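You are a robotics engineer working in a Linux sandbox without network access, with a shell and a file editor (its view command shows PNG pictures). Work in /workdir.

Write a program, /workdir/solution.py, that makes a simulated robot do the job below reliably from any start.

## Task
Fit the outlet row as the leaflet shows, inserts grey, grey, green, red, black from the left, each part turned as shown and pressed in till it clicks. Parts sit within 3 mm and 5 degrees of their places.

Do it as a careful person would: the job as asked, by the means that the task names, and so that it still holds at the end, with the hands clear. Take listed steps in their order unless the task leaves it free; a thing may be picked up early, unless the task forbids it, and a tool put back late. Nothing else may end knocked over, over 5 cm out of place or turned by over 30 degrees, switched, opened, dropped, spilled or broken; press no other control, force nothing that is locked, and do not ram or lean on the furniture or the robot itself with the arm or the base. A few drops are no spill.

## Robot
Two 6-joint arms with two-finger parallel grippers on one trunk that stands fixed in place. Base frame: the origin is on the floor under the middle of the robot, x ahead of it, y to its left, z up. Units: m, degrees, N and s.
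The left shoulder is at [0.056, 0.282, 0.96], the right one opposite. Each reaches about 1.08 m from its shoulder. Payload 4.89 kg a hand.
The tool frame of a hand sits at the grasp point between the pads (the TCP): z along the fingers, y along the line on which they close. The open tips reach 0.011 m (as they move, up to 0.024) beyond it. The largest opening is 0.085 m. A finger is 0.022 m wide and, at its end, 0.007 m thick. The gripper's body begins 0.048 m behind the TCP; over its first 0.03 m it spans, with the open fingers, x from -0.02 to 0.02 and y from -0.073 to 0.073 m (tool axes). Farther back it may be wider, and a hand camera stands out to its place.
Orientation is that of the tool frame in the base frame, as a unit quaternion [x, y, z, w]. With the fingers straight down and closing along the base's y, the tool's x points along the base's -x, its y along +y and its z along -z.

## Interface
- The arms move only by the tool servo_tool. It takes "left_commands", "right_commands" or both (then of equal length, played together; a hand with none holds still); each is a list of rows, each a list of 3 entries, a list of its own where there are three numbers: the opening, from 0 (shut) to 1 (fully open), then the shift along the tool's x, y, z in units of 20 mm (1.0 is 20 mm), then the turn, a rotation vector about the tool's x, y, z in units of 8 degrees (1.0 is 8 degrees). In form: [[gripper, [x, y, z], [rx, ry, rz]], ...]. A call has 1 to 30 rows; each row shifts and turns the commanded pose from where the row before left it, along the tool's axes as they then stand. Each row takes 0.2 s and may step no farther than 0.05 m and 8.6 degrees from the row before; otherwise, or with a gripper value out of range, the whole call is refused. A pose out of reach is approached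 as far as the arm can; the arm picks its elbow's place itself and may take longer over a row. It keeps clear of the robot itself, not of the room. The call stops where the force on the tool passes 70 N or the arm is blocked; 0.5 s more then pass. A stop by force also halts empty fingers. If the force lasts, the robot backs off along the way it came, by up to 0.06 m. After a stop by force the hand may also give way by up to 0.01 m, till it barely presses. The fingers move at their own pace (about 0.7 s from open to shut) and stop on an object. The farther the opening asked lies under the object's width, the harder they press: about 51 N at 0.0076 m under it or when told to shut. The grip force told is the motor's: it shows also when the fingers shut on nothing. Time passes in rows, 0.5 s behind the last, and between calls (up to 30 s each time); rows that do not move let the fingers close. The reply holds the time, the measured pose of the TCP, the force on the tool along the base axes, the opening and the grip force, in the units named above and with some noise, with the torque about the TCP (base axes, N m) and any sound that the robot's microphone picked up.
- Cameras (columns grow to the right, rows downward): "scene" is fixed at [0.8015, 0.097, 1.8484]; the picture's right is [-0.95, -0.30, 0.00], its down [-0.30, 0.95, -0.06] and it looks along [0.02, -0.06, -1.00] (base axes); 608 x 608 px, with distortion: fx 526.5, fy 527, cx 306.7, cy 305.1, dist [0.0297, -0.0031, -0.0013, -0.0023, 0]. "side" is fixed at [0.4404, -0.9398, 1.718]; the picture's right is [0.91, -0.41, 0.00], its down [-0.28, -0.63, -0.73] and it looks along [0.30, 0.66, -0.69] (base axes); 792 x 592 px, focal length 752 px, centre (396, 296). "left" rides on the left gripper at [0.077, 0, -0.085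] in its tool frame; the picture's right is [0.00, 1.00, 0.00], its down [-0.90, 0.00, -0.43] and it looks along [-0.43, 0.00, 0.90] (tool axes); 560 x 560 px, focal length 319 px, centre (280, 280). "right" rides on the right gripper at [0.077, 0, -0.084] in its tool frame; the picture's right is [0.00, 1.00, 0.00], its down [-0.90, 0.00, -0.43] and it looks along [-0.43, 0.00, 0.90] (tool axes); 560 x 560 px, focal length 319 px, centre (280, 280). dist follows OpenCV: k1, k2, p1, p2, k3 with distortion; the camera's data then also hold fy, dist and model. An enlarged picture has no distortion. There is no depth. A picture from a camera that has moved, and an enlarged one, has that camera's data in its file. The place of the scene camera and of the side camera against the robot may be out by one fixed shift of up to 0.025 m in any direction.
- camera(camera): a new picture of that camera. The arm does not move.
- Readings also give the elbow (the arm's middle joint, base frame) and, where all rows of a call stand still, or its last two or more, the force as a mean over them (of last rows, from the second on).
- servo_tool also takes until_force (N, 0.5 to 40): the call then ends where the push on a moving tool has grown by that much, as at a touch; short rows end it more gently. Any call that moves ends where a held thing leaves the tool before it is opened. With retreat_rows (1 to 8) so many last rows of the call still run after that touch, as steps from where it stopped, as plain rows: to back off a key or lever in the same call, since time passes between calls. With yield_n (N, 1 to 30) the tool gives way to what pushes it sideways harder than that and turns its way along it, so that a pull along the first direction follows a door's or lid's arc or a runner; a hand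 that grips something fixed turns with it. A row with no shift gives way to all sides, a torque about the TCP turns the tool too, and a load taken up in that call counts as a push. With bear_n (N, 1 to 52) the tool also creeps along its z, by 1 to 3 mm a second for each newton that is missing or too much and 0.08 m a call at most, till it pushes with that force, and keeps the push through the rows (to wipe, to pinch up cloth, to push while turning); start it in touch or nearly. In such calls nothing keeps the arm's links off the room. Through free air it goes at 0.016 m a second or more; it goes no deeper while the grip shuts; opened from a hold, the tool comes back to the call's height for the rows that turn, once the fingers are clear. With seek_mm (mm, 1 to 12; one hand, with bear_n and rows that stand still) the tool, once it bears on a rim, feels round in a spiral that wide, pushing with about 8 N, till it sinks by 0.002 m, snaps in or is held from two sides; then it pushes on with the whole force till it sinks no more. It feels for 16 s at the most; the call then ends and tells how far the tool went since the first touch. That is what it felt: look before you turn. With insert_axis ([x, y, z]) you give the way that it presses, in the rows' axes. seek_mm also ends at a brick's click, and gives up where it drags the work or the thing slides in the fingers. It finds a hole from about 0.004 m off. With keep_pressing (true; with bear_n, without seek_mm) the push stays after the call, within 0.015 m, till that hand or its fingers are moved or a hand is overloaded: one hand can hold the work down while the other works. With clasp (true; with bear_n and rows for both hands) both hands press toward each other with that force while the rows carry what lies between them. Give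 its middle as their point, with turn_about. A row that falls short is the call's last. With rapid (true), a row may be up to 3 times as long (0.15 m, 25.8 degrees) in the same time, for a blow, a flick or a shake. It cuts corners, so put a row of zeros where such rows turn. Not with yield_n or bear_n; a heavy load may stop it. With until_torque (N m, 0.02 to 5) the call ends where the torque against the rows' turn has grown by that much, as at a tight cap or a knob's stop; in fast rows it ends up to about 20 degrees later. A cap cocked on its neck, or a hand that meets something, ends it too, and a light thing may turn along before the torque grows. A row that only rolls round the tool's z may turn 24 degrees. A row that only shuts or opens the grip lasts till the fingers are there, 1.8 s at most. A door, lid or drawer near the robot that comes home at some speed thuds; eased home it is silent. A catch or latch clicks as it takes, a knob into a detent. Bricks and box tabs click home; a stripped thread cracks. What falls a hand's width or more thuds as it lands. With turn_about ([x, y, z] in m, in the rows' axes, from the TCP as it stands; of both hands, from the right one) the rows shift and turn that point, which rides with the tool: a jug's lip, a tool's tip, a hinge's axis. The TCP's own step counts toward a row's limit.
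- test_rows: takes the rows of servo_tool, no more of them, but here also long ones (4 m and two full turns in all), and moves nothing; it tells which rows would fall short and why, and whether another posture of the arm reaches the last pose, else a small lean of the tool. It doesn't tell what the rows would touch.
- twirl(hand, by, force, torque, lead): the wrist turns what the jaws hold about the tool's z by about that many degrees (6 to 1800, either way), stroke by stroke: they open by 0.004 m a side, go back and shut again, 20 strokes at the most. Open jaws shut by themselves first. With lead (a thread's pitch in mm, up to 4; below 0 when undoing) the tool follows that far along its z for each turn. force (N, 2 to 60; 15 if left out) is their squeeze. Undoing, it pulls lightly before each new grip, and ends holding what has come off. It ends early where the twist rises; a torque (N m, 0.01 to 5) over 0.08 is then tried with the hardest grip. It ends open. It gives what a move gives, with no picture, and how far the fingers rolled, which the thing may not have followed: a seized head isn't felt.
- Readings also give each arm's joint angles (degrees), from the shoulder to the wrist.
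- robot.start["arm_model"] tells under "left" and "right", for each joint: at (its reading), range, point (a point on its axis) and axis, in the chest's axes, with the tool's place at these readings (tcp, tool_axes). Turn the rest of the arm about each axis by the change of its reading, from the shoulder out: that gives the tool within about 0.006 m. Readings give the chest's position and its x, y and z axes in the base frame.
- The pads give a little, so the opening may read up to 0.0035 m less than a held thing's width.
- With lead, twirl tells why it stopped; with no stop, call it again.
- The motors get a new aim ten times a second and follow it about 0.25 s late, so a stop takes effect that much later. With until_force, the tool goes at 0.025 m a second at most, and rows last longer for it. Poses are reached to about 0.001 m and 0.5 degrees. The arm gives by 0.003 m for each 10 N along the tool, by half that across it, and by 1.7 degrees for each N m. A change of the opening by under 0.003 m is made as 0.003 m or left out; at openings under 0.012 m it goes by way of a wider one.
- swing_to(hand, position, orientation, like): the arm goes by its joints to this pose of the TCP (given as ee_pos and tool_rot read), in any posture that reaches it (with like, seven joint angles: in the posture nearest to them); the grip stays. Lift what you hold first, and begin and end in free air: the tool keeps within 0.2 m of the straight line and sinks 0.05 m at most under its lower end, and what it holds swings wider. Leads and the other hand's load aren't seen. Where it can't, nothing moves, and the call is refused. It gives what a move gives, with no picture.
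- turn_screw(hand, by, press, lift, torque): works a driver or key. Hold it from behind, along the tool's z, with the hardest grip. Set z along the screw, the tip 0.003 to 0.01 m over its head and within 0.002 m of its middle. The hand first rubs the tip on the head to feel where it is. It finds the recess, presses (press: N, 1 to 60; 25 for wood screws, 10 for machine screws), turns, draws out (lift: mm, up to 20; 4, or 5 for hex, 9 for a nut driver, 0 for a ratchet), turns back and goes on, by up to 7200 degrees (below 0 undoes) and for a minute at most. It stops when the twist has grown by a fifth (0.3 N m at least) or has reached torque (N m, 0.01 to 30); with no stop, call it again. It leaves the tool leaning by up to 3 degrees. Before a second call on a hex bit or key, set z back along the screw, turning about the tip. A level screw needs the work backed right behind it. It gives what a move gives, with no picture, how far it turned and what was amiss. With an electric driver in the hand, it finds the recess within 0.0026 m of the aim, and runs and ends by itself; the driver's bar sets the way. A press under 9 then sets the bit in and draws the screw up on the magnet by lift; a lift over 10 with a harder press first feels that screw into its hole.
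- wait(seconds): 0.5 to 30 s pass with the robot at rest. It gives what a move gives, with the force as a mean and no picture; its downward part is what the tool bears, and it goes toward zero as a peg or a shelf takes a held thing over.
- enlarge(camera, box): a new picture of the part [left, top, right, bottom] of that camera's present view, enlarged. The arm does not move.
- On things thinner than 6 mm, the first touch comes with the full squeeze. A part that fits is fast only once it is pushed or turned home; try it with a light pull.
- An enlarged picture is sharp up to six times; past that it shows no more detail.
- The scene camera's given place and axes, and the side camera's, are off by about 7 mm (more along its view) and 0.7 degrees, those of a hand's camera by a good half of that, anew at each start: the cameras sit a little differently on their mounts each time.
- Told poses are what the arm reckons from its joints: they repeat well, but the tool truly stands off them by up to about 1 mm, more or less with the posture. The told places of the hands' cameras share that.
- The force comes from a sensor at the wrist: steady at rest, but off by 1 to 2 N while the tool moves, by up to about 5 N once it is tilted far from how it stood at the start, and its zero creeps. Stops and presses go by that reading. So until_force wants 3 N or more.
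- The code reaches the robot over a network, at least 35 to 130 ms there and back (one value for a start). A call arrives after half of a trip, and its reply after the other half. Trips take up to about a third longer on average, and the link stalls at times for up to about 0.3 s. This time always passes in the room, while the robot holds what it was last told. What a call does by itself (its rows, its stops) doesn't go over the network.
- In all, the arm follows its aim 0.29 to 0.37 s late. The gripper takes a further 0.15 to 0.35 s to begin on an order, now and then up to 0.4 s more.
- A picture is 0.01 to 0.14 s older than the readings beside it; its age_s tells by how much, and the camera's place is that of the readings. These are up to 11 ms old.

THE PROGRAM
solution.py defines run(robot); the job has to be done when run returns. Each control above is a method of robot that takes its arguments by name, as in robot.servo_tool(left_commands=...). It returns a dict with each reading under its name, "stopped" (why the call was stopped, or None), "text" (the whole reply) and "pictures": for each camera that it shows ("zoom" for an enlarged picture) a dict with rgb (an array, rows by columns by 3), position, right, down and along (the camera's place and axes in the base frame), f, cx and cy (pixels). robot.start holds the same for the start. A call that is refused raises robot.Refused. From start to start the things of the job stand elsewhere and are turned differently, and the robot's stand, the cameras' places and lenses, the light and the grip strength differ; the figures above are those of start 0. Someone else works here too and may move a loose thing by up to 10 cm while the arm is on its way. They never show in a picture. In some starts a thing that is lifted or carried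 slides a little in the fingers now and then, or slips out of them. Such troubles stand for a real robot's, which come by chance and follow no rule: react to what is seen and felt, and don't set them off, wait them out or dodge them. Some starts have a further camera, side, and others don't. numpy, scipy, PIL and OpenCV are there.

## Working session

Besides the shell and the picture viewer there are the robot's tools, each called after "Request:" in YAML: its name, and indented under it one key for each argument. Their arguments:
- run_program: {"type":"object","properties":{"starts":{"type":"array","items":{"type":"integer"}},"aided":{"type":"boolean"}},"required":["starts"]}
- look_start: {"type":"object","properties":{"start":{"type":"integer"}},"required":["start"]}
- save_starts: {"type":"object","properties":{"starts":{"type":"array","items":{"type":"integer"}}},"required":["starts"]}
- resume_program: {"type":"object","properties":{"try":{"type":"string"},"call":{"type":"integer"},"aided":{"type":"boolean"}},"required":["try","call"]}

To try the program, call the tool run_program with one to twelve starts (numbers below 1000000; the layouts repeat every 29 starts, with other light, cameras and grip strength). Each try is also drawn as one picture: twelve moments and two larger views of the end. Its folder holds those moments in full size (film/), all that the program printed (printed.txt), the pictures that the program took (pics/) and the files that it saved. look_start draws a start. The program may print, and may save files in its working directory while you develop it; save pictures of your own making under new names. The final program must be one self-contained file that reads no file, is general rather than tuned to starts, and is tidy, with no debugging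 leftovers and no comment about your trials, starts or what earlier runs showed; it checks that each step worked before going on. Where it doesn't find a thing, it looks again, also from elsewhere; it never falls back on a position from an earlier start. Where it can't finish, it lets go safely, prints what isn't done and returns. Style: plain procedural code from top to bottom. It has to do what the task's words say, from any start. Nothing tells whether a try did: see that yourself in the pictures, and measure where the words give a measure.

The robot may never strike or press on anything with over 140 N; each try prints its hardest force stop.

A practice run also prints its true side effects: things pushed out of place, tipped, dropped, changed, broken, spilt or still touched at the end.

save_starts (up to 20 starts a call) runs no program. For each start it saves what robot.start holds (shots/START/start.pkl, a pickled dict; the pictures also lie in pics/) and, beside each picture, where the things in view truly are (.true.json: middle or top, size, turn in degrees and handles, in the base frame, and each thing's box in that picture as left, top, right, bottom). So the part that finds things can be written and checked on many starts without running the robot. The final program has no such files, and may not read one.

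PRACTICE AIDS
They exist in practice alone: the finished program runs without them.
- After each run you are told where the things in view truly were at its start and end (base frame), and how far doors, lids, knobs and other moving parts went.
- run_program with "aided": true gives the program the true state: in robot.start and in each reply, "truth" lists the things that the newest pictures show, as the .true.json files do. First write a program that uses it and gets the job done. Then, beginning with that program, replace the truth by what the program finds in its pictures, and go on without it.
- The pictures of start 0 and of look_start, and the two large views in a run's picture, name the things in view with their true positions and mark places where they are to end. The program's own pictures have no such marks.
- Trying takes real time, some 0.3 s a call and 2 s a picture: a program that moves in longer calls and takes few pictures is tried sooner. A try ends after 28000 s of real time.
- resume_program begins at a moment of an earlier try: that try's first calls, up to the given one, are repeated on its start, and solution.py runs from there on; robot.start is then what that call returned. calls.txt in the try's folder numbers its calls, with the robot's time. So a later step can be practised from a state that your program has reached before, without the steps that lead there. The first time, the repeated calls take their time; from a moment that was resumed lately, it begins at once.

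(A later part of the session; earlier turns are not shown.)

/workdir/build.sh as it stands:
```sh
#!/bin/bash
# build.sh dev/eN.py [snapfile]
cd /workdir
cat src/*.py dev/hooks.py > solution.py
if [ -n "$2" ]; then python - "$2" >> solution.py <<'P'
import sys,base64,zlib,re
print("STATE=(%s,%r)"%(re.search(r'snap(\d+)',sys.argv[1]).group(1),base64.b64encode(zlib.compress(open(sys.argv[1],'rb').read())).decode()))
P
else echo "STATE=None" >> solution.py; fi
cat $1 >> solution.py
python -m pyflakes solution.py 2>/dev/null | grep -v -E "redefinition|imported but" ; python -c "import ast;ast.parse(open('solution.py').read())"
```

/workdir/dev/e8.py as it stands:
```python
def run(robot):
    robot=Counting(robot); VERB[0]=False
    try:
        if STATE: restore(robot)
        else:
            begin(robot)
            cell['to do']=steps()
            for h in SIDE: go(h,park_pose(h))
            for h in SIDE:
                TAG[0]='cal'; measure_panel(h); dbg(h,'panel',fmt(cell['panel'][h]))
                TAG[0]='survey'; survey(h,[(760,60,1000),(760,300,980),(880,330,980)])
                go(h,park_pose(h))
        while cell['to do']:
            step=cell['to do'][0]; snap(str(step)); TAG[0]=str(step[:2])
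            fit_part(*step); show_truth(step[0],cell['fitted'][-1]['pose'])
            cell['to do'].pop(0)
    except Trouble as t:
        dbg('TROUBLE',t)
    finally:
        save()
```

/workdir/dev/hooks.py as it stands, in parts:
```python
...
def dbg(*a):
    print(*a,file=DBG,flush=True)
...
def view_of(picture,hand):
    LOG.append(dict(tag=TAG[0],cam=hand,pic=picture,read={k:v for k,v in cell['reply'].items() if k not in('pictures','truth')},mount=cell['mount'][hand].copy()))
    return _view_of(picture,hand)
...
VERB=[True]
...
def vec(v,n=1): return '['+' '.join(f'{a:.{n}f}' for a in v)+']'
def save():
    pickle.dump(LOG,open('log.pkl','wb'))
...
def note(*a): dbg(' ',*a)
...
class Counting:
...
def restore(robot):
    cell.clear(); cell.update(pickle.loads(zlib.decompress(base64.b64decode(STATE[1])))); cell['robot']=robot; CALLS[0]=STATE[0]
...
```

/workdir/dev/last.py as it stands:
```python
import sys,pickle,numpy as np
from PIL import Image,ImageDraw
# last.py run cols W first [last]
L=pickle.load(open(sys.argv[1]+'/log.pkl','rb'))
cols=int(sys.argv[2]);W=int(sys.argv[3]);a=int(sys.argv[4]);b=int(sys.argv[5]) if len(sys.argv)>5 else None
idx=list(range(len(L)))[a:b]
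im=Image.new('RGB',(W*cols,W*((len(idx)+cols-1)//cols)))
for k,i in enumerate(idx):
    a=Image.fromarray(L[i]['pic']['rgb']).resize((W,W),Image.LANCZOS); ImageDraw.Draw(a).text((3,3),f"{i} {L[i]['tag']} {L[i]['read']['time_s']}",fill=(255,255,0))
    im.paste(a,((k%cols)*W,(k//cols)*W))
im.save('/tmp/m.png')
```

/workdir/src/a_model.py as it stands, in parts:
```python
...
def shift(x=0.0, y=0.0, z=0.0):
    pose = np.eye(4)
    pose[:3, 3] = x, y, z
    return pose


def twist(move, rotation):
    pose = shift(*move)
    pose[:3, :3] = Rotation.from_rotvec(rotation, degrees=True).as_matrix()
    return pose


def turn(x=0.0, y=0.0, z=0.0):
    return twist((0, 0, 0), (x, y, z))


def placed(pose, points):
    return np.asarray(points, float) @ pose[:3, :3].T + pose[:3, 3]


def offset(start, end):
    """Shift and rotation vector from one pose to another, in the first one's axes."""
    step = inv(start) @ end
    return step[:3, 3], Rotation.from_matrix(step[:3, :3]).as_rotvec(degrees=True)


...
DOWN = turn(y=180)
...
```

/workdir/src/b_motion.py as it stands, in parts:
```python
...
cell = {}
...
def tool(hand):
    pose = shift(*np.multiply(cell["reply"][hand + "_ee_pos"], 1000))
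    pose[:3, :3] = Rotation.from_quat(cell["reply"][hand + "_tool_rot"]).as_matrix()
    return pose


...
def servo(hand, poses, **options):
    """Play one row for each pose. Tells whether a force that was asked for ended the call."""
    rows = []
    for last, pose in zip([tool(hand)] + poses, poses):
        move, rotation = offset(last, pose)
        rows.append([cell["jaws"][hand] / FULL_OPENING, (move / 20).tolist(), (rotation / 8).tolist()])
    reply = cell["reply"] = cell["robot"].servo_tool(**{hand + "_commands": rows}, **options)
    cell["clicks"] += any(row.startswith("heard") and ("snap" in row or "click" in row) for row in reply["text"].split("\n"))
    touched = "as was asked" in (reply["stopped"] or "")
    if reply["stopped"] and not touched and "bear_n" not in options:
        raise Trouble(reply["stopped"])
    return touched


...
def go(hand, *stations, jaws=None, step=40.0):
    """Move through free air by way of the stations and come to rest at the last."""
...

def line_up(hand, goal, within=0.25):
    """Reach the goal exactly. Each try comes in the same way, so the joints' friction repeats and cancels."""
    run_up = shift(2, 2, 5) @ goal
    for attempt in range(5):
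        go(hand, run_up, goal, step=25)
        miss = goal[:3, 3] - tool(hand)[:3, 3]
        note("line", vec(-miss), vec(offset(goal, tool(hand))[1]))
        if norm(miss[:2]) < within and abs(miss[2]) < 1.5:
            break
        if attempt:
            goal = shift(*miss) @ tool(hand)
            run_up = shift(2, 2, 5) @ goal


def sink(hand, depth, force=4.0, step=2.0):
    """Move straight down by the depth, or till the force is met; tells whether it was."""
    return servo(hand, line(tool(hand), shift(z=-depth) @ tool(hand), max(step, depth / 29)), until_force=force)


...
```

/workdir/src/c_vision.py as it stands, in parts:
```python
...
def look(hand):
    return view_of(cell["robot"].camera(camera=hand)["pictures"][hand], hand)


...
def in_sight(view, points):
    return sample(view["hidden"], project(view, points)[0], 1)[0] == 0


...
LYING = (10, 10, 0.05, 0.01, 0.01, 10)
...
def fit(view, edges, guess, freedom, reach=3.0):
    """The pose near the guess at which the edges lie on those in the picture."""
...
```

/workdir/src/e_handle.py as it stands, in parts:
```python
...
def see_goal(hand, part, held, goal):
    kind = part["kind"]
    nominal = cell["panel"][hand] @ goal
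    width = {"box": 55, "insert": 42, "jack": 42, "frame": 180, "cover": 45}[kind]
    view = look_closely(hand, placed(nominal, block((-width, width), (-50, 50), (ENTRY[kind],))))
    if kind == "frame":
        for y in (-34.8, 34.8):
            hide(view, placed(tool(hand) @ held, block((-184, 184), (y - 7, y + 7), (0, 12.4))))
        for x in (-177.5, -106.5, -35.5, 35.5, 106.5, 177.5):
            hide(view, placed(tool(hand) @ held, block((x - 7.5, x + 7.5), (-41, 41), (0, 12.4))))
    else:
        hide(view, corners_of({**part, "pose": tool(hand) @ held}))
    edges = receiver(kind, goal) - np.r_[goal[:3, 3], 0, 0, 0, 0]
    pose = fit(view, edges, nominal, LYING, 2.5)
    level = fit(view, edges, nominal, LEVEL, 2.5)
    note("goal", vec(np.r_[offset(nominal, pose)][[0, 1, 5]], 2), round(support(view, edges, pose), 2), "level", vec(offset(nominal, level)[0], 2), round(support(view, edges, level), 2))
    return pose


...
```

```bash
cd /workdir && cat > dev/e9.py <<'E'
def run(robot):
    robot=Counting(robot); VERB[0]=False
    restore(robot); h='left'
    rng=np.random.default_rng(0)
    go(h,shift(820,70,900)@DOWN)
    for up in ((0,0,0),(2,2,5),(0,5,8),(0,10,10),(0,0,10)):
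      for slow in (1,3):
        out=[];t0=tool(h);cmd=np.zeros(3)
        for k in range(7):
            c=np.r_[rng.uniform(-.7,.7,2),0]; cmd+=c
            T=tool(h);a=shift(*up)@T;b=shift(*c)@T
            servo(h,[a,a]+[shift(*(np.array(up)*(1-s)+c*s))@T for s in np.arange(1,slow+1)/slow]+[b])
            out.append(np.r_[tool(h)[:3,3]-t0[:3,3]-cmd,offset(t0,tool(h))[1]])
        out=np.array(out)[1:]; dbg(up,slow,'mean',vec(out.mean(0),2),'sd',vec(out.std(0),2))
    for k in range(6):
        T=tool(h); j=np.array(cell['reply']['left_joint angles'])
        sink(h,10,8,2); dbg('sink',vec(tool(h)[:3,3]-T[:3,3]),vec(offset(T,tool(h))[1]))
    dbg(list(cell['reply'].keys()))
E
./build.sh dev/e9.py runs/011_start1/snap63.pkl; python dev/last.py runs/011_start1 3 500 -5
```

```text
(no output)
```

Request:
resume_program:
  try: "011_start1"
  call: 63

```text
start 1: the program ran to its end; ended at 210 s after 77 calls; force stops 0; side effects: none; picture: runs/012_start1/film.png
truly, at the start (base frame, m): flush box middle [0.925, 0.272, 0.762], turned -86.0 degrees; flush box middle [0.678, 0.101, 0.762], turned -95.0 degrees; flush box middle [0.701, 0.003, 0.762], turned -97.0 degrees; flush box middle [0.688, -0.114, 0.762], turned -96.0 degrees; flush box middle [0.948, -0.258, 0.762], turned -70.0 degrees; power insert middle [0.723, 0.255, 0.758], turned -27.0 degrees; power insert middle [0.863, 0.371, 0.758], turned -98.0 degrees; charger insert middle [0.825, 0.28, 0.758], turned -94.0 degrees; aerial insert middle [0.966, 0.4, 0.761], turned 27.0 degrees; data insert middle [0.707, 0.422, 0.758], turned -87.0 degrees; network jack middle [0.671, -0.185, 0.748], turned -104.0 degrees; network jack middle [0.732, -0.22, 0.748], turned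 -108.0 degrees; five-way frame middle [0.939, -0.009, 0.746], turned -88.0 degrees; power cover middle [0.696, -0.416, 0.747], turned -83.0 degrees; power cover middle [0.82, -0.248, 0.747], turned -14.0 degrees; charger cover middle [0.722, -0.282, 0.747], turned -87.0 degrees
truly, at the end (base frame, m): flush box middle [0.925, 0.272, 0.762], turned -86.0 degrees; flush box middle [0.678, 0.101, 0.762], turned -95.0 degrees; flush box middle [0.701, 0.003, 0.762], turned -97.0 degrees; flush box middle [0.688, -0.114, 0.762], turned -96.0 degrees; flush box middle [0.948, -0.258, 0.762], turned -70.0 degrees; power insert middle [0.723, 0.255, 0.758], turned -27.0 degrees; power insert middle [0.863, 0.371, 0.758], turned -98.0 degrees; charger insert middle [0.825, 0.28, 0.758], turned -94.0 degrees; aerial insert middle [0.966, 0.4, 0.761], turned 27.0 degrees; data insert middle [0.707, 0.422, 0.758], turned -87.0 degrees; network jack middle [0.671, -0.185, 0.748], turned -104.0 degrees; network jack middle [0.732, -0.22, 0.748], turned -108.0 degrees; five-way frame middle [0.939, -0.009, 0.746], turned -88.0 degrees; power cover middle [0.696, -0.416, 0.747], turned -83.0 degrees; power cover middle [0.82, -0.248, 0.747], turned -14.0 degrees; charger cover middle [0.722, -0.282, 0.747], turned -87.0 degrees
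```

View /tmp/m.png

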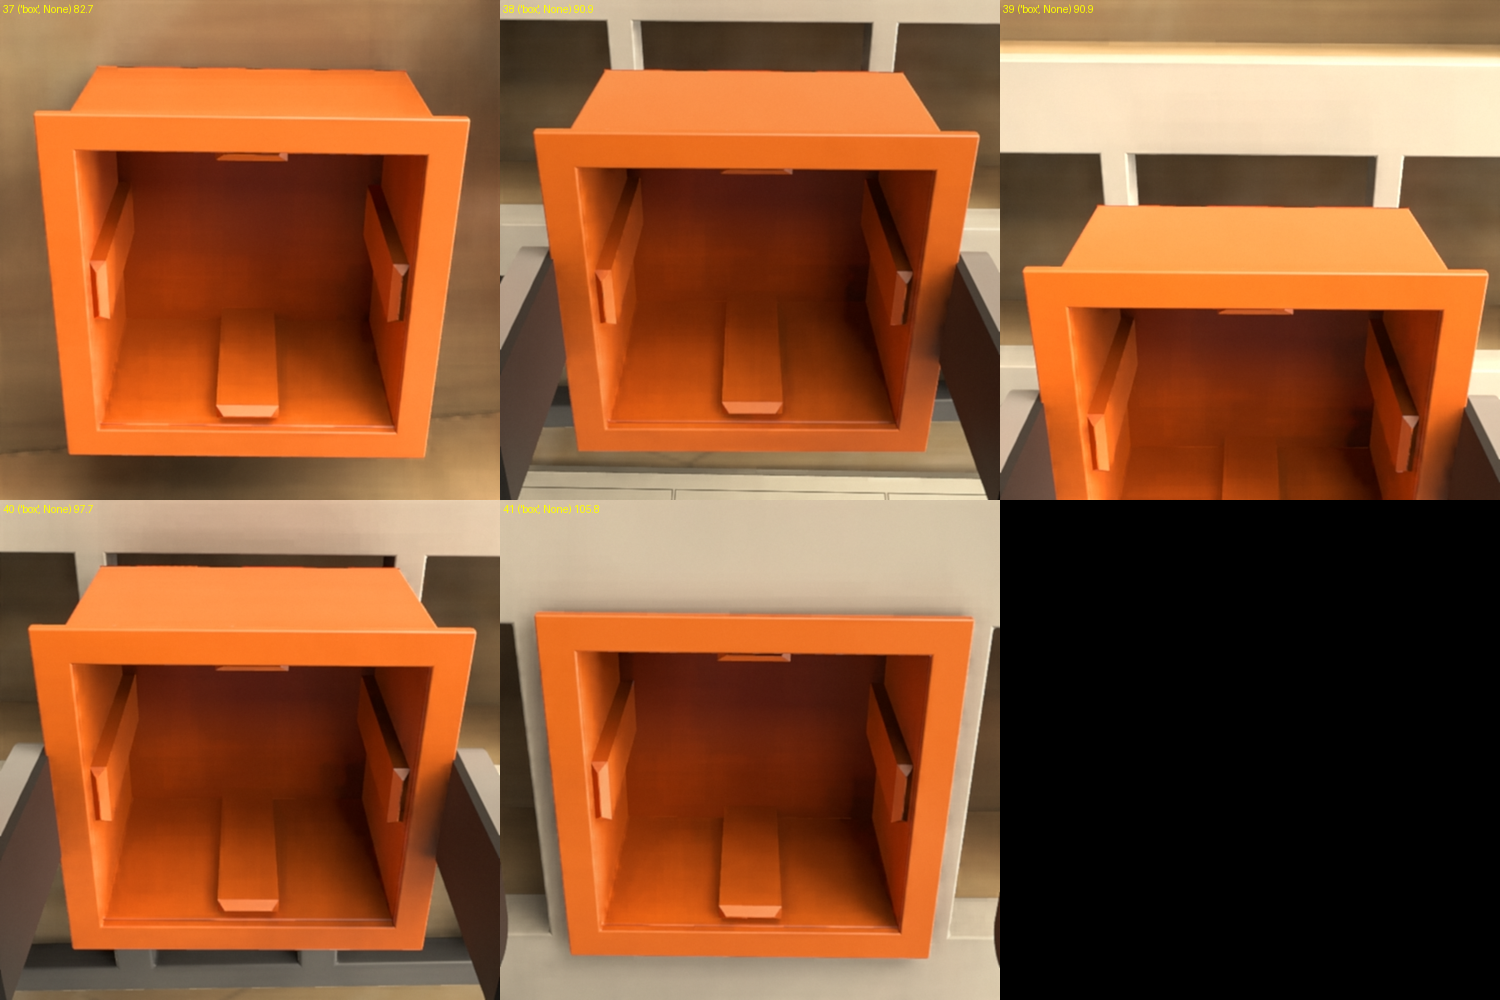

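```bash
cd /workdir && cat runs/012_start1/dbg.txt
```

```text
(0, 0, 0) 1 mean [0.12 0.29 -0.25 0.11 -0.00 -0.11] sd [0.23 0.27 0.17 0.00 0.00 0.00]
(0, 0, 0) 3 mean [0.27 -0.39 -0.12 -0.00 -0.00 -0.00] sd [0.28 0.16 0.09 0.00 0.00 0.00]
(2, 2, 5) 1 mean [0.15 0.40 0.22 -0.00 -0.00 -0.00] sd [0.22 0.20 0.18 0.00 0.00 0.00]
(2, 2, 5) 3 mean [0.17 -0.25 -0.28 -0.00 -0.00 -0.00] sd [0.38 0.23 0.27 0.00 0.00 0.00]
(0, 5, 8) 1 mean [-0.35 -0.01 -0.32 -0.02 0.00 -0.00] sd [0.19 0.24 0.16 0.04 0.00 0.00]
(0, 5, 8) 3 mean [0.53 -0.51 -0.43 -0.00 -0.00 0.02] sd [0.20 0.24 0.12 0.00 0.00 0.04]
(0, 10, 10) 1 mean [-0.20 -0.13 -0.25 -0.11 0.00 -0.00] sd [0.12 0.33 0.15 0.00 0.00 0.00]
(0, 10, 10) 3 mean [0.29 -0.36 0.57 0.08 -0.00 0.00] sd [0.35 0.16 0.29 0.05 0.00 0.00]
(0, 0, 10) 1 mean [-0.27 -0.08 -0.17 0.11 -0.00 0.00] sd [0.21 0.29 0.32 0.00 0.00 0.00]
(0, 0, 10) 3 mean [0.49 0.03 0.83 -0.00 -0.00 -0.00] sd [0.14 0.31 0.31 0.00 0.00 0.00]
sink [0.3 0.0 -10.4] [-0.0 -0.0 -0.0]
sink [-0.3 0.0 -9.5] [-0.0 -0.0 -0.0]
sink [0.1 0.1 -10.8] [-0.0 -0.0 -0.0]
sink [0.0 0.1 -9.3] [-0.0 -0.0 -0.0]
sink [0.0 -0.3 -9.9] [-0.0 -0.0 -0.0]
sink [0.4 0.0 -10.3] [-0.0 -0.0 -0.0]
['stopped', 'text', 'time_s', 'left_ee_pos', 'left_tool_rot', 'left_ft_force', 'left_torque', 'left_grip_width', 'left_gripper_force', 'left_joint angles', 'left_elbow', 'right_ee_pos', 'right_tool_rot', 'right_ft_force', 'right_torque', 'right_grip_width', 'right_gripper_force', 'right_joint angles', 'right_elbow', "left joints allow a turn about the tool's z of", 'chest position', 'chest axes', 'pictures']
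```

```bash
cd /workdir && cat > dev/e9.py <<'E'
def run(robot):
    robot=Counting(robot); VERB[0]=False
    restore(robot); h='left'
    go(h,shift(820,70,900)@DOWN)
    for ax in (1,0):
        t0=tool(h);cmd=0;out=[]
        for c in [.2]*12+[-.2]*12+[0]*3:
            v=np.zeros(3);v[ax]=c;cmd+=c
            servo(h,[shift(*v)@tool(h)]*2)
            out.append(f"{cmd:.1f}:{vec(tool(h)[:3,3]-t0[:3,3])}")
        dbg(ax,*out)
    dbg(cell['reply']['left_joint angles'],cell['reply']['left_tool_rot'])
    p=robot.camera(camera='left')['pictures']['left']; dbg(p['position'],p['right'],p['down'],p['along'])
E
./build.sh dev/e9.py runs/011_start1/snap63.pkl
```

```text
(no output)
```

Request:
resume_program:
  try: "011_start1"
  call: 63

```text
start 1: the program ran to its end; ended at 140 s after 56 calls; force stops 0; side effects: none; picture: runs/013_start1/film.png
truly, at the start (base frame, m): flush box middle [0.925, 0.272, 0.762], turned -86.0 degrees; flush box middle [0.678, 0.101, 0.762], turned -95.0 degrees; flush box middle [0.701, 0.003, 0.762], turned -97.0 degrees; flush box middle [0.688, -0.114, 0.762], turned -96.0 degrees; flush box middle [0.948, -0.258, 0.762], turned -70.0 degrees; power insert middle [0.723, 0.255, 0.758], turned -27.0 degrees; power insert middle [0.863, 0.371, 0.758], turned -98.0 degrees; charger insert middle [0.825, 0.28, 0.758], turned -94.0 degrees; aerial insert middle [0.966, 0.4, 0.761], turned 27.0 degrees; data insert middle [0.707, 0.422, 0.758], turned -87.0 degrees; network jack middle [0.671, -0.185, 0.748], turned -104.0 degrees; network jack middle [0.732, -0.22, 0.748], turned -108.0 degrees; five-way frame middle [0.939, -0.009, 0.746], turned -88.0 degrees; power cover middle [0.696, -0.416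, 0.747], turned -83.0 degrees; power cover middle [0.82, -0.248, 0.747], turned -14.0 degrees; charger cover middle [0.722, -0.282, 0.747], turned -87.0 degrees
truly, at the end (base frame, m): flush box middle [0.925, 0.272, 0.762], turned -86.0 degrees; flush box middle [0.678, 0.101, 0.762], turned -95.0 degrees; flush box middle [0.701, 0.003, 0.762], turned -97.0 degrees; flush box middle [0.688, -0.114, 0.762], turned -96.0 degrees; flush box middle [0.948, -0.258, 0.762], turned -70.0 degrees; power insert middle [0.723, 0.255, 0.758], turned -27.0 degrees; power insert middle [0.863, 0.371, 0.758], turned -98.0 degrees; charger insert middle [0.825, 0.28, 0.758], turned -94.0 degrees; aerial insert middle [0.966, 0.4, 0.761], turned 27.0 degrees; data insert middle [0.707, 0.422, 0.758], turned -87.0 degrees; network jack middle [0.671, -0.185, 0.748], turned -104.0 degrees; network jack middle [0.732, -0.22, 0.748], turned -108.0 degrees; five-way frame middle [0.939, -0.009, 0.746], turned -88.0 degrees; power cover middle [0.696, -0.416, 0.747], turned -83.0 degrees; power cover middle [0.82, -0.248, 0.747], turned -14.0 degrees; charger cover middle [0.722, -0.282, 0.747], turned -87.0 degrees
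```

```bash
cd /workdir && cat runs/013_start1/dbg.txt
```

```text
1 0.2:[0.1 0.1 0.0] 0.4:[0.0 0.1 0.0] 0.6:[0.1 0.1 0.1] 0.8:[1.0 1.0 0.0] 1.0:[1.0 1.0 0.1] 1.2:[0.0 1.5 0.0] 1.4:[-0.1 1.5 -0.1] 1.6:[-0.1 1.5 -0.1] 1.8:[-0.1 1.5 -0.1] 2.0:[-0.1 1.5 -0.1] 2.2:[0.7 2.2 -0.1] 2.4:[0.7 2.2 -0.1] 2.2:[0.7 2.2 -0.1] 2.0:[0.7 2.2 -0.1] 1.8:[0.7 2.2 -0.1] 1.6:[-0.1 1.5 0.0] 1.4:[0.0 1.5 0.0] 1.2:[0.0 1.5 0.0] 1.0:[-0.1 1.5 0.0] 0.8:[0.0 1.5 0.0] 0.6:[0.7 0.7 0.0] 0.4:[0.3 0.2 0.1] 0.2:[0.3 0.2 0.1] 0.0:[0.3 0.2 0.1] 0.0:[0.3 0.2 0.1] 0.0:[0.3 0.2 0.1] 0.0:[0.3 0.2 0.1]
0 0.2:[0.0 0.0 0.0] 0.4:[0.0 0.0 0.0] 0.6:[0.0 0.0 0.0] 0.8:[1.1 0.1 -0.2] 1.0:[1.1 0.0 -0.1] 1.2:[1.1 0.0 -0.1] 1.4:[1.1 0.0 -0.1] 1.6:[1.1 0.0 -0.1] 1.8:[1.6 -0.8 -0.2] 2.0:[1.7 -0.8 0.0] 2.2:[2.5 0.1 -0.1] 2.4:[2.5 0.1 -0.1] 2.2:[2.5 0.1 -0.1] 2.0:[2.5 0.1 -0.1] 1.8:[2.5 0.1 -0.1] 1.6:[1.0 0.0 -0.1] 1.4:[1.1 0.1 -0.2] 1.2:[1.1 0.0 -0.2] 1.0:[1.1 0.1 -0.2] 0.8:[1.1 0.1 -0.2] 0.6:[1.1 0.1 -0.2] 0.4:[0.4 0.0 0.1] 0.2:[0.4 0.1 0.0] 0.0:[0.4 0.0 0.0] 0.0:[0.4 0.0 0.0] 0.0:[0.4 0.1 0.0] 0.0:[0.4 0.0 0.0]
[15.5, 53.5, 0.0, 46.9, 100.2, 90.1, 15.3] [0.001, 1.0, 0.001, -0.001]
[0.7445 0.0712 0.9848] [0.0031 1.     0.0018] [ 0.9027 -0.0035  0.4302] [ 4.302e-01  3.000e-04 -9.027e-01]
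```

```bash
cd /workdir && python - <<'E'
s=open('src/b_motion.py').read()
a=s.index('def line_up(');b=s.index('def sink(')
s=s[:a]+'''def line_up(hand, goal, within=0.35):
    """Go to a pose nearby and take out the error that the arm leaves over."""
    go(hand, goal, step=25)
    for _ in range(5):
        move, rotation = offset(tool(hand), goal)
        miss = goal[:3, :3] @ move
        if norm(miss[:2]) < within and abs(miss[2]) < 1.5 and norm(rotation) < 0.5:
            break
        go(hand, tool(hand) @ twist(move * (0.7 if norm(move) < 1 else 1), rotation * (norm(rotation) >= 0.5)))
    note("line", _, vec(tool(hand)[:3, 3] - goal[:3, 3]), vec(offset(goal, tool(hand))[1]))


'''+s[b:]
s=s.replace('''    if reply["stopped"] and not touched and "bear_n" not in options:
''','''    if reply["stopped"] and not touched and "bear_n" not in options and "left the tool" not in reply["stopped"]:
''')
open('src/b_motion.py','w').write(s)
s=open('src/e_handle.py').read()
s=s.replace('''    pose = fit(view, edges, nominal, LYING, 2.5)
    level''','''    edges = edges[in_sight(view, placed(nominal, edges[:, :3]))]
    pose = fit(view, edges, nominal, LYING, 2.5)
    level''').replace('{"box": 55,','{"box": 90,')
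open('src/e_handle.py','w').write(s)
E
./build.sh dev/e8.py runs/011_start1/snap63.pkl
```

```text
(no output)
```

Request:
resume_program:
  try: "011_start1"
  call: 63
  aided: true

```text
start 1: the program ran to its end; ended at 521 s after 310 calls; force stops 0; side effects: none; picture: runs/014_start1/film.png
truly, at the start (base frame, m): flush box middle [0.925, 0.272, 0.762], turned -86.0 degrees; flush box middle [0.678, 0.101, 0.762], turned -95.0 degrees; flush box middle [0.701, 0.003, 0.762], turned -97.0 degrees; flush box middle [0.688, -0.114, 0.762], turned -96.0 degrees; flush box middle [0.948, -0.258, 0.762], turned -70.0 degrees; power insert middle [0.723, 0.255, 0.758], turned -27.0 degrees; power insert middle [0.863, 0.371, 0.758], turned -98.0 degrees; charger insert middle [0.825, 0.28, 0.758], turned -94.0 degrees; aerial insert middle [0.966, 0.4, 0.761], turned 27.0 degrees; data insert middle [0.707, 0.422, 0.758], turned -87.0 degrees; network jack middle [0.671, -0.185, 0.748], turned -104.0 degrees; network jack middle [0.732, -0.22, 0.748], turned -108.0 degrees; five-way frame middle [0.939, -0.009, 0.746], turned -88.0 degrees; power cover middle [0.696, -0.416, 0.747], turned -83.0 degrees; power cover middle [0.82, -0.248, 0.747], turned -14.0 degrees; charger cover middle [0.722, -0.282, 0.747], turned -87.0 degrees
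truly, at the end (base frame, m): flush box middle [0.82, 0.142, 0.772], turned -90.0 degrees; flush box middle [0.82, 0.071, 0.772], turned -90.0 degrees; flush box middle [0.82, 0.0, 0.772], turned -90.0 degrees; flush box middle [0.82, -0.071, 0.772], turned -90.0 degrees; flush box middle [0.82, -0.142, 0.772], turned -90.0 degrees; power insert middle [0.82, 0.142, 0.786], turned -91.0 degrees; power insert middle [0.82, 0.071, 0.786], turned -91.0 degrees; charger insert middle [0.82, 0.0, 0.786], turned -92.0 degrees; aerial insert middle [0.82, -0.071, 0.789], turned -90.0 degrees; data insert middle [0.82, -0.142, 0.786], turned -90.0 degrees; network jack middle [0.671, -0.185, 0.748], turned -104.0 degrees; network jack middle [0.82, -0.132, 0.807], turned -90.0 degrees; five-way frame middle [0.939, -0.009, 0.746], turned -88.0 degrees; power cover middle [0.696, -0.416, 0.747], turned -83.0 degrees; power cover middle [0.82, -0.248, 0.747], turned -14.0 degrees; charger cover middle [0.722, -0.282, 0.747], turned -87.0 degrees
```

```bash
cd /workdir && cat runs/014_start1/dbg.txt | cut -c1-400
```

```text
SNAP 63 ('box', None, 0.0)
  direct left 0 [701.1 4.0 794.4] yaw -7.1
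  inspect left box None [701.3 4.1 740.2] yaw -97.0 [0.79] []
  line 0 [-0.3 0.5 -0.8] [-0.1 -0.1 -0.1]
  gripped 69.1 19.8 [-0.3 0.6 0.9]
  held [-0.77 0.26 -0.35] 0.64 free [-0.2 -1.0 0.8 -1.5 -0.4 -0.5] 0.71
  goal [-0.06 0.45 0.05] 0.61 level [-0.15 0.52 -0.31] 0.65
  line 4 [0.3 -0.7 0.0] [0.1 -0.1 0.2]
  left over 38.7 of 42.0
  line 0 [0.3 -0.2 -0.8] [-0.1 -0.1 0.0]
   87 110s l [820.9 -0.1 813.2] F [-1.2 -0.2 13.6] w 55.7 4 ('bear_n', 15) heard: snap
   89 112s l [819.5 0.2 816.2] e [-1.3 -0.2 -3.0] [0.1 0.1 -0.0] F [-0.2 0.9 -1.1] w 54.7 0 stopped in row 2 (left hand): the held thing left the tool; the commanded pose is now the measured one
  press left 0 [0.7 -0.8] after -0.3 click
  TRUE flush box [0.82, 0.0, 0.772] -90.0 0 [0.75, 0.794]
SNAP 92 ('box', None, -71.0)
  direct left 0 [678.8 102.2 794.2] yaw -4.7
  inspect left box None [678.2 102.4 739.9] yaw -94.7 [0.81] []
  line 2 [0.2 -0.4 -0.4] [0.2 -0.3 0.2]
  gripped 69.1 18.2 [0.3 -0.3 0.3]
  held [-0.86 0.38 -0.21] 0.73 free [-0.5 -1.2 1.1 -1.7 0.0 -0.2] 0.75
  goal [-0.10 0.02 0.02] 0.55 level [1.49 -1.14 2.66] 0.58
  line 1 [-0.3 -0.2 0.0] [-0.0 -0.0 -0.2]
  left over 6.1 of 42.0
  line 0 [-0.2 -0.1 -0.4] [0.2 -0.2 -0.1]
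   116 148s l [819.8 71.1 813.2] F [-10.9 4.3 33.4] w 56.8 12 ('bear_n', 35) heard: snap
  press left 0 [0.8 0.1 0.3 -0.8] after 0.2 click
  TRUE flush box [0.82, 0.071, 0.772] -90.0 0 [0.75, 0.794]
SNAP 122 ('box', None, 71.0)
  direct right 0 [687.5 -112.5 794.4] yaw -6.4
  inspect right box None [687.2 -114.0 739.9] yaw -96.4 [0.6] []
  line 1 [0.1 0.7 -0.1] [0.0 -0.0 0.0]
  gripped 69.1 19.9 [-0.0 0.6 -0.0]
  held [0.05 1.03 -0.19] 0.6 free [0.1 -0.1 0.8 -0.6 0.4 0.0] 0.73
  goal [-0.03 -0.08 -0.05] 0.24 level [0.57 -2.25 4.73] 0.14
  line 0 [0.2 -0.3 0.1] [0.1 -0.1 0.2]
  left over 6.8 of 42.0
  line 0 [-0.3 0.3 0.4] [0.0 0.0 0.1]
   144 189s r [820.2 -70.9 812.9] F [-5.6 -1.4 23.5] w 56.0 9 ('bear_n', 25) heard: snap
   147 192s r [820.0 -71.0 816.8] e [-0.0 -0.0 -2.1] [0.0 0.2 0.1] F [-0.1 0.5 -0.6] w 54.7 0 stopped in row 2 (right hand): the held thing left the tool; the commanded pose is now the measured one
  press right 0 [0.7 0.2 -0.5] after -0.2 click
  TRUE flush box [0.82, -0.071, 0.772] -90.0 0 [0.75, 0.794]
SNAP 150 ('box', None, -142.0)
  direct left 0 [925.8 271.6 794.3] yaw 4.1
  inspect left box None [925.3 273.6 740.0] yaw -85.9 [0.81] []
  line 0 [-0.2 -0.0 0.6] [-0.1 -0.1 0.0]
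  gripped 69.1 19.0 [0.2 0.2 -0.1]
  held [-0.79 0.18 -0.22] 0.71 free [-0.5 -0.9 1.0 -1.2 0.1 -0.1] 0.69
  goal [0.06 -0.20 0.00] 0.62 level [1.55 -1.27 3.17] 0.84
  line 2 [-0.1 0.0 0.1] [-0.0 -0.1 0.3]
  left over 6.5 of 42.0
  line 0 [0.1 0.1 0.3] [-0.3 -0.1 0.3]
   173 233s l [820.7 141.6 813.2] F [-6.6 2.0 23.9] w 56.0 8 ('bear_n', 25) heard: snap
   176 236s l [821.2 142.7 817.3] e [0.3 1.0 -1.9] [0.0 0.1 -0.1] F [0.0 0.7 -0.3] w 57.3 0 stopped in row 2 (left hand): the held thing left the tool; the commanded pose is now the measured one
  press left 0 [0.8 0.6 -0.8] after -0.4 click
  TRUE flush box [0.82, 0.142, 0.772] -90.0 0 [0.75, 0.794]
SNAP 179 ('box', None, 142.0)
  direct right 0 [947.9 -259.0 793.9] yaw 19.6
  inspect right box None [947.9 -258.3 739.6] yaw -70.3 [0.89] []
  line 0 [0.2 -0.6 0.2] [-0.0 0.1 0.1]
  gripped 69.1 19.6 [0.2 -0.2 0.4]
  held [0.70 0.56 -0.37] 0.64 free [0.4 -0.3 0.6 -0.5 0.2 -0.3] 0.71
  goal [0.16 0.09 -0.08] 0.62 level [-1.68 -1.33 4.07] 0.74
  line 1 [-0.1 0.2 -0.5] [-0.2 0.1 0.3]
  left over 6.3 of 42.0
  line 0 [-0.3 -0.3 -0.3] [0.0 0.0 0.1]
   201 274s r [820.4 -142.1 811.9] F [-3.1 -1.5 21.6] w 56.3 5 ('bear_n', 25) heard: snap
   204 277s r [819.4 -142.6 815.3] e [-0.9 -0.1 -2.6] [0.3 0.6 0.0] F [-0.2 -0.1 -0.3] w 57.9 0 stopped in row 2 (right hand): the held thing left the tool; the commanded pose is now the measured one
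  press right 0 [1.0 0.1 -1.5] after -0.4 click
  TRUE flush box [0.82, -0.142, 0.772] -90.0 0 [0.75, 0.794]
SNAP 207 ('insert', 'grey', -142.0)
  direct left 0 [724.4 256.0 779.0] yaw 62.3
  inspect left insert grey [723.4 256.2 740.4] yaw -27.8 [0.85 1.  ] [0.85]
  line 0 [0.5 -0.4 0.2] [0.3 0.0 -0.0]
  gripped 68.8 18.8 [0.5 0.1 -0.4]
  held [-0.79 -0.07 -0.35] 0.68 free [-0.8 -0.1 -0.3 -0.6 0.1 -0.5] 0.74
  goal [0.27 -0.23 -1.01] 0.83 level [0.43 0.07 -0.94] 0.83
  line 0 [-0.0 0.2 -0.1] [-0.1 0.0 0.1]
  left over 4.4 of 26.2
  line 0 [0.2 -0.6 0.4] [0.1 -0.3 0.0]
   228 314s l [820.7 142.5 821.9] F [-6.1 2.7 24.7] w 0.0 41 ('bear_n', 25) heard: snap
  press left 0 [-5.0 -5.5 -6.8] after -6.3 click
  TRUE power insert [0.82, 0.142, 0.786] -91.0 0 [0.768, 0.805]
SNAP 234 ('insert', 'grey', -71.0)
  direct left 0 [863.5 371.0 779.1] yaw -8.6
  inspect left insert grey [863.6 371.6 740.2] yaw -98.5 [0.74 1.  ] [0.74]
  line 0 [-0.7 -0.1 -0.3] [-0.0 -0.0 -0.2]
  gripped 68.8 19.4 [-0.6 -0.1 0.9]
  held [-0.50 -0.28 -0.06] 0.73 free [-0.5 -0.7 0.3 -0.6 -0.1 -0.0] 0.72
  goal [0.05 -0.30 0.00] 0.9 level [0.03 -0.33 0.11] 0.9
  line 0 [0.2 -0.3 -0.2] [-0.5 0.1 -0.1]
  left over 5.0 of 26.2
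  line 0 [0.3 -0.0 0.0] [-0.1 0.3 -0.2]
   254 351s l [820.6 71.9 822.3] F [-6.8 3.5 24.3] w 0.0 41 ('bear_n', 25) heard: snap
  press left 0 [-4.8 -5.2 -6.4] after -6.0 click
  TRUE power insert [0.82, 0.071, 0.786] -91.0 0 [0.768, 0.805]
SNAP 260 ('insert', 'green', 0.0)
  direct left 0 [826.3 279.8 779.1] yaw -4.3
  inspect left insert green [825.6 280.8 740.4] yaw -94.3 [0.96 1.  ] [0.96]
  line 1 [0.5 -0.2 -0.9] [-0.2 0.1 -0.0]
  gripped 68.8 18.9 [0.4 -0.1 -0.1]
  held [-0.59 0.06 -0.18] 0.77 free [-0.5 -0.1 0.1 -0.3 -0.3 -0.2] 0.77
  goal [0.36 0.44 -1.16] 0.9 level [0.37 0.50 -0.19] 0.9
  line 0 [0.1 0.3 0.3] [0.1 0.1 -0.3]
  left over 6.2 of 26.2
  line 0 [0.0 -0.0 -0.2] [-0.2 -0.2 0.1]
   282 390s l [819.6 0.4 828.8] F [-10.5 3.7 34.8] w 0.0 41 ('bear_n', 35) heard: snap
  press left 0 [1.6 1.4 1.2 0.1] after 0.3 click
  TRUE charger insert [0.82, 0.0, 0.786] -92.0 0 [0.768, 0.805]
SNAP 288 ('insert', 'red', 71.0)
  direct left 0 [966.8 400.1 779.1] yaw 116.5
  inspect left insert red [966.3 401.5 740.2] yaw 26.5 [0.95 1.  ] [0.95]
  line 0 [0.2 -0.3 0.3] [0.1 -0.3 -0.1]
  gripped 68.8 19.3 [0.1 -0.3 0.2]
  held [-0.85 0.11 -0.21] 0.74 free [-0.9 -0.8 0.7 -0.7 -0.0 -0.3] 0.75
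  goal [-0.34 0.62 0.12] 1.0 level [-0.28 0.56 0.08] 1.0
  line 0 [0.0 -0.0 0.6] [-0.0 -0.1 0.3]
  left over 5.9 of 26.2
  line 0 [-0.7 -0.0 -0.3] [-0.1 -0.1 0.1]
   309 431s l [818.7 -70.9 828.8] F [-6.3 3.6 34.5] w 0.0 41 ('bear_n', 35) heard: snap
  press left 0 [1.5 1.3 1.1 0.1] after 0.3 click
  TRUE aerial insert [0.82, -0.071, 0.789] -90.0 0 [0.768, 0.81]
SNAP 315 ('insert', 'black', 142.0)
  direct left 10 [705.2 422.6 778.8] yaw 2.9 tilt [-9.9 -0.5]
  inspect left insert black [707.9 422.6 740.1] yaw -87.1 [0.81 1.  ] [0.81]
  line 0 [0.3 -0.2 -0.1] [0.0 -0.2 0.1]
  gripped 69.1 20.3 [0.5 -0.3 0.7]
  held [-0.74 0.50 0.15] 0.65 free [-0.7 0.6 0.5 0.5 -0.0 0.1] 0.7
  goal [-0.20 0.91 -0.03] 1.0 level [-0.28 0.78 0.32] 1.0
  line 0 [0.2 -0.1 0.9] [-0.0 -0.3 0.1]
  left over 7.2 of 26.2
  line 0 [0.3 0.1 0.5] [-0.1 -0.1 0.1]
   336 477s r [820.0 -142.2 828.7] F [-5.6 -1.6 25.1] w 0.0 41 ('bear_n', 25) heard: snap
  press right 0 [1.8 1.6 0.6] after 0.8 click
  TRUE data insert [0.82, -0.142, 0.786] -90.0 0 [0.768, 0.805]
SNAP 342 ('jack', None, 131.5)
  direct right 0 [731.6 -219.9 773.7] yaw -17.9
  inspect right jack None [731.7 -219.8 739.6] yaw -107.7 [1.] [0.42]
  line 1 [0.4 -0.4 -0.1] [0.1 -0.1 -0.1]
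  gripped 14.7 19.3 [0.0 -0.2 0.2]
  held [0.22 0.26 -0.11] 1.0 free [0.2 0.4 -0.0 0.3 -0.0 -0.1] 1.0
  goal [0.08 0.16 -0.10] 0.81 level [0.11 -0.09 0.65] 0.77
  line 1 [0.2 0.3 0.4] [-0.1 0.1 0.0]
  left over 10.6 of 16.2
  line 0 [-0.2 0.2 -0.8] [-0.1 0.1 -0.5]
  press right 0 [10.5 10.3 10.2 10.1 10.1 10.0] after 10.4 NO CLICK
TROUBLE no click
```

```bash
cd /workdir && python dev/last.py runs/014_start1 3 500 -6
```

```text
(no output)
```

View /tmp/m.png

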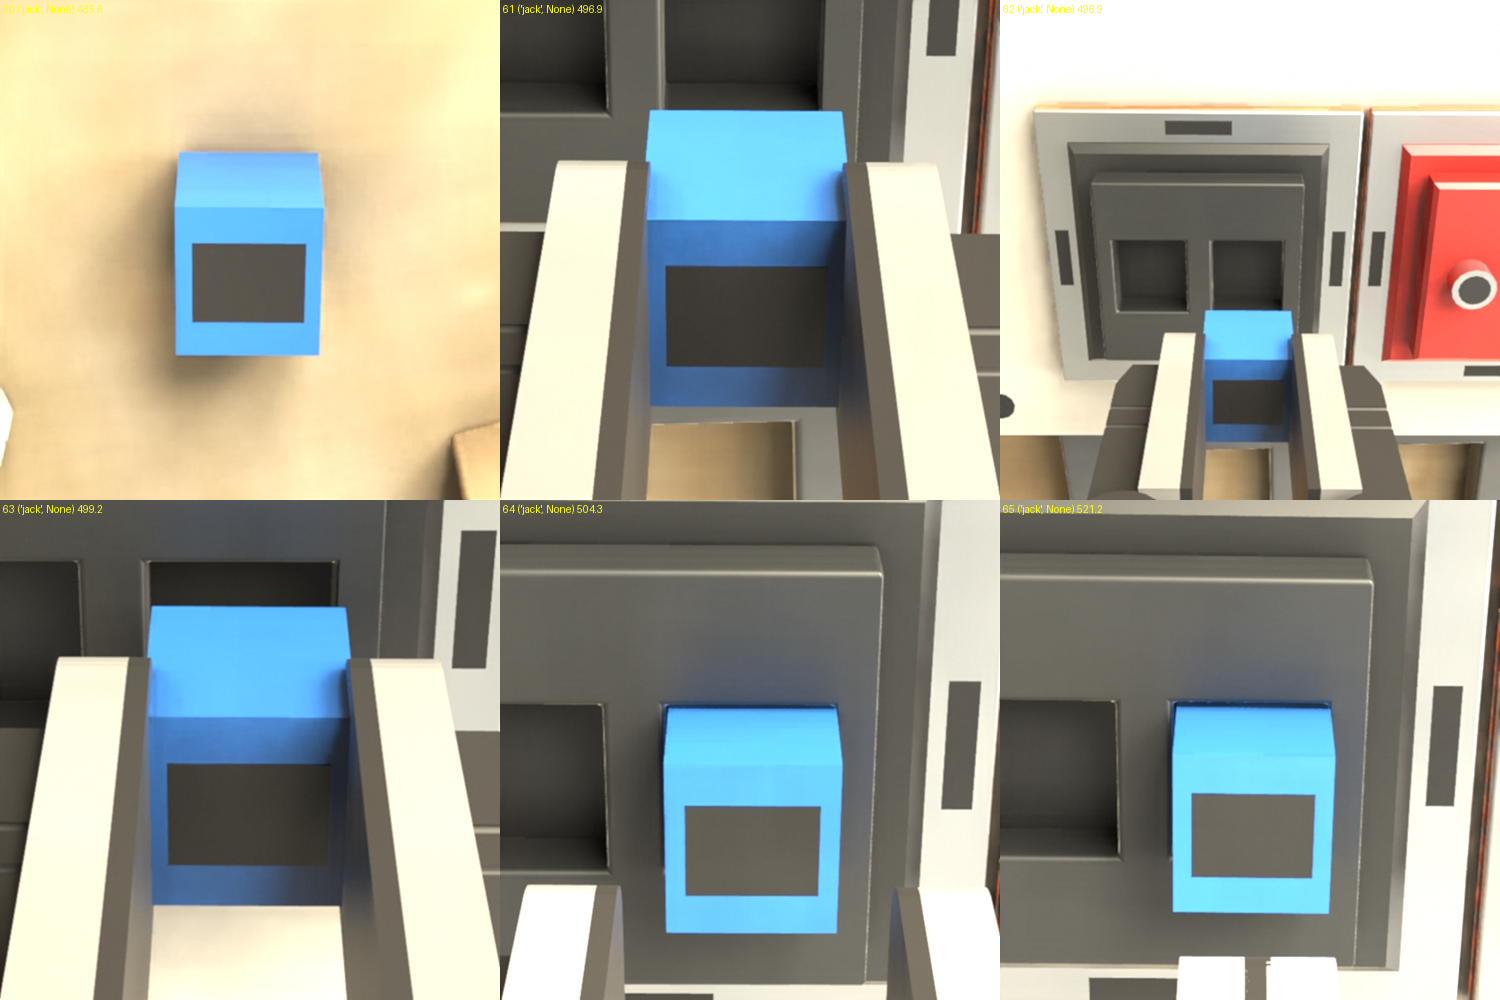

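```bash
cd /workdir && ls runs/003_start2/pics runs/004_start2/pics pics | head -60; cat > dev/e9.py <<'E'
def run(robot):
    robot=Counting(robot); VERB[0]=True
    restore(robot); h='right'
    cell['reply']=robot.start
    go(h,shift(z=80)@tool(h),jaws=85)
    go(h,shift(880,-130,990)@turn(y=-25)@DOWN)
    TAG[0]='leaf'; look(h)
    for box in ([180,150,380,350],[180,250,380,450],[230,200,330,300]):
        view_of(robot.enlarge(camera=h,box=box)['pictures']['zoom'],h)
    save()
E
./build.sh dev/e9.py runs/014_start1/snap342.pkl; tail -3 runs/014_start1/calls.txt
```

```text
pics:

runs/003_start2/pics:
000_left.json
000_left.png
000_right.json
000_right.png
000_scene.json
000_scene.png
000_side.json
000_side.png
001_zoom.json
001_zoom.png
002_zoom.json
002_zoom.png
003_zoom.json
003_zoom.png
004_zoom.json
004_zoom.png
005_zoom.json
005_zoom.png
006_zoom.json
006_zoom.png
007_zoom.json
007_zoom.png
008_zoom.json
008_zoom.png
009_zoom.json
009_zoom.png

runs/004_start2/pics:
000_left.json
000_left.png
000_right.json
000_right.png
000_scene.json
000_scene.png
000_side.json
000_side.png
003_zoom.json
003_zoom.png
006_zoom.json
006_zoom.png
008_zoom.json
008_zoom.png
010_zoom.json
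010_zoom.png
013_zoom.json
013_zoom.png
015_zoom.json
015_zoom.png
017_zoom.json
017_zoom.png
020_zoom.json
020_zoom.png
022_zoom.json
022_zoom.png
024_zoom.json
024_zoom.png
027_zoom.json
371 520.0 s servo_tool
372 521.2 s servo_tool
373 521.3 s enlarge
```

Request:
resume_program:
  try: "014_start1"
  call: 342
  aided: true

```text
start 1: the program ran to its end; ended at 486 s after 6 calls; force stops 0; side effects: none; picture: runs/015_start1/film.png
truly, at the start (base frame, m): flush box middle [0.925, 0.272, 0.762], turned -86.0 degrees; flush box middle [0.678, 0.101, 0.762], turned -95.0 degrees; flush box middle [0.701, 0.003, 0.762], turned -97.0 degrees; flush box middle [0.688, -0.114, 0.762], turned -96.0 degrees; flush box middle [0.948, -0.258, 0.762], turned -70.0 degrees; power insert middle [0.723, 0.255, 0.758], turned -27.0 degrees; power insert middle [0.863, 0.371, 0.758], turned -98.0 degrees; charger insert middle [0.825, 0.28, 0.758], turned -94.0 degrees; aerial insert middle [0.966, 0.4, 0.761], turned 27.0 degrees; data insert middle [0.707, 0.422, 0.758], turned -87.0 degrees; network jack middle [0.671, -0.185, 0.748], turned -104.0 degrees; network jack middle [0.732, -0.22, 0.748], turned -108.0 degrees; five-way frame middle [0.939, -0.009, 0.746], turned -88.0 degrees; power cover middle [0.696, -0.416, 0.747], turned -83.0 degrees; power cover middle [0.82, -0.248, 0.747], turned -14.0 degrees; charger cover middle [0.722, -0.282, 0.747], turned -87.0 degrees
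truly, at the end (base frame, m): flush box middle [0.82, 0.142, 0.772], turned -90.0 degrees; flush box middle [0.82, 0.071, 0.772], turned -90.0 degrees; flush box middle [0.82, 0.0, 0.772], turned -90.0 degrees; flush box middle [0.82, -0.071, 0.772], turned -90.0 degrees; flush box middle [0.82, -0.142, 0.772], turned -90.0 degrees; power insert middle [0.82, 0.142, 0.786], turned -91.0 degrees; power insert middle [0.82, 0.071, 0.786], turned -91.0 degrees; charger insert middle [0.82, 0.0, 0.786], turned -92.0 degrees; aerial insert middle [0.82, -0.071, 0.789], turned -90.0 degrees; data insert middle [0.82, -0.142, 0.786], turned -90.0 degrees; network jack middle [0.671, -0.185, 0.748], turned -104.0 degrees; network jack middle [0.732, -0.22, 0.748], turned -108.0 degrees; five-way frame middle [0.939, -0.009, 0.746], turned -88.0 degrees; power cover middle [0.696, -0.416, 0.747], turned -83.0 degrees; power cover middle [0.82, -0.248, 0.747], turned -14.0 degrees; charger cover middle [0.722, -0.282, 0.747], turned -87.0 degrees
```

```bash
cd /workdir && cat runs/015_start1/dbg.txt | cut -c1-300;  python dev/last.py runs/015_start1 2 700 0
```

```text
   343 484s r [820.1 -142.1 944.0] e [-0.0 0.0 0.5] [-0.2 -0.1 -0.0] F [0.1 0.4 0.1] w 85.1 0
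   344 486s r [880.4 -129.6 989.5] e [0.4 0.4 -0.5] [-0.3 0.3 0.2] F [-0.9 0.2 -0.7] w 85.1 0
```

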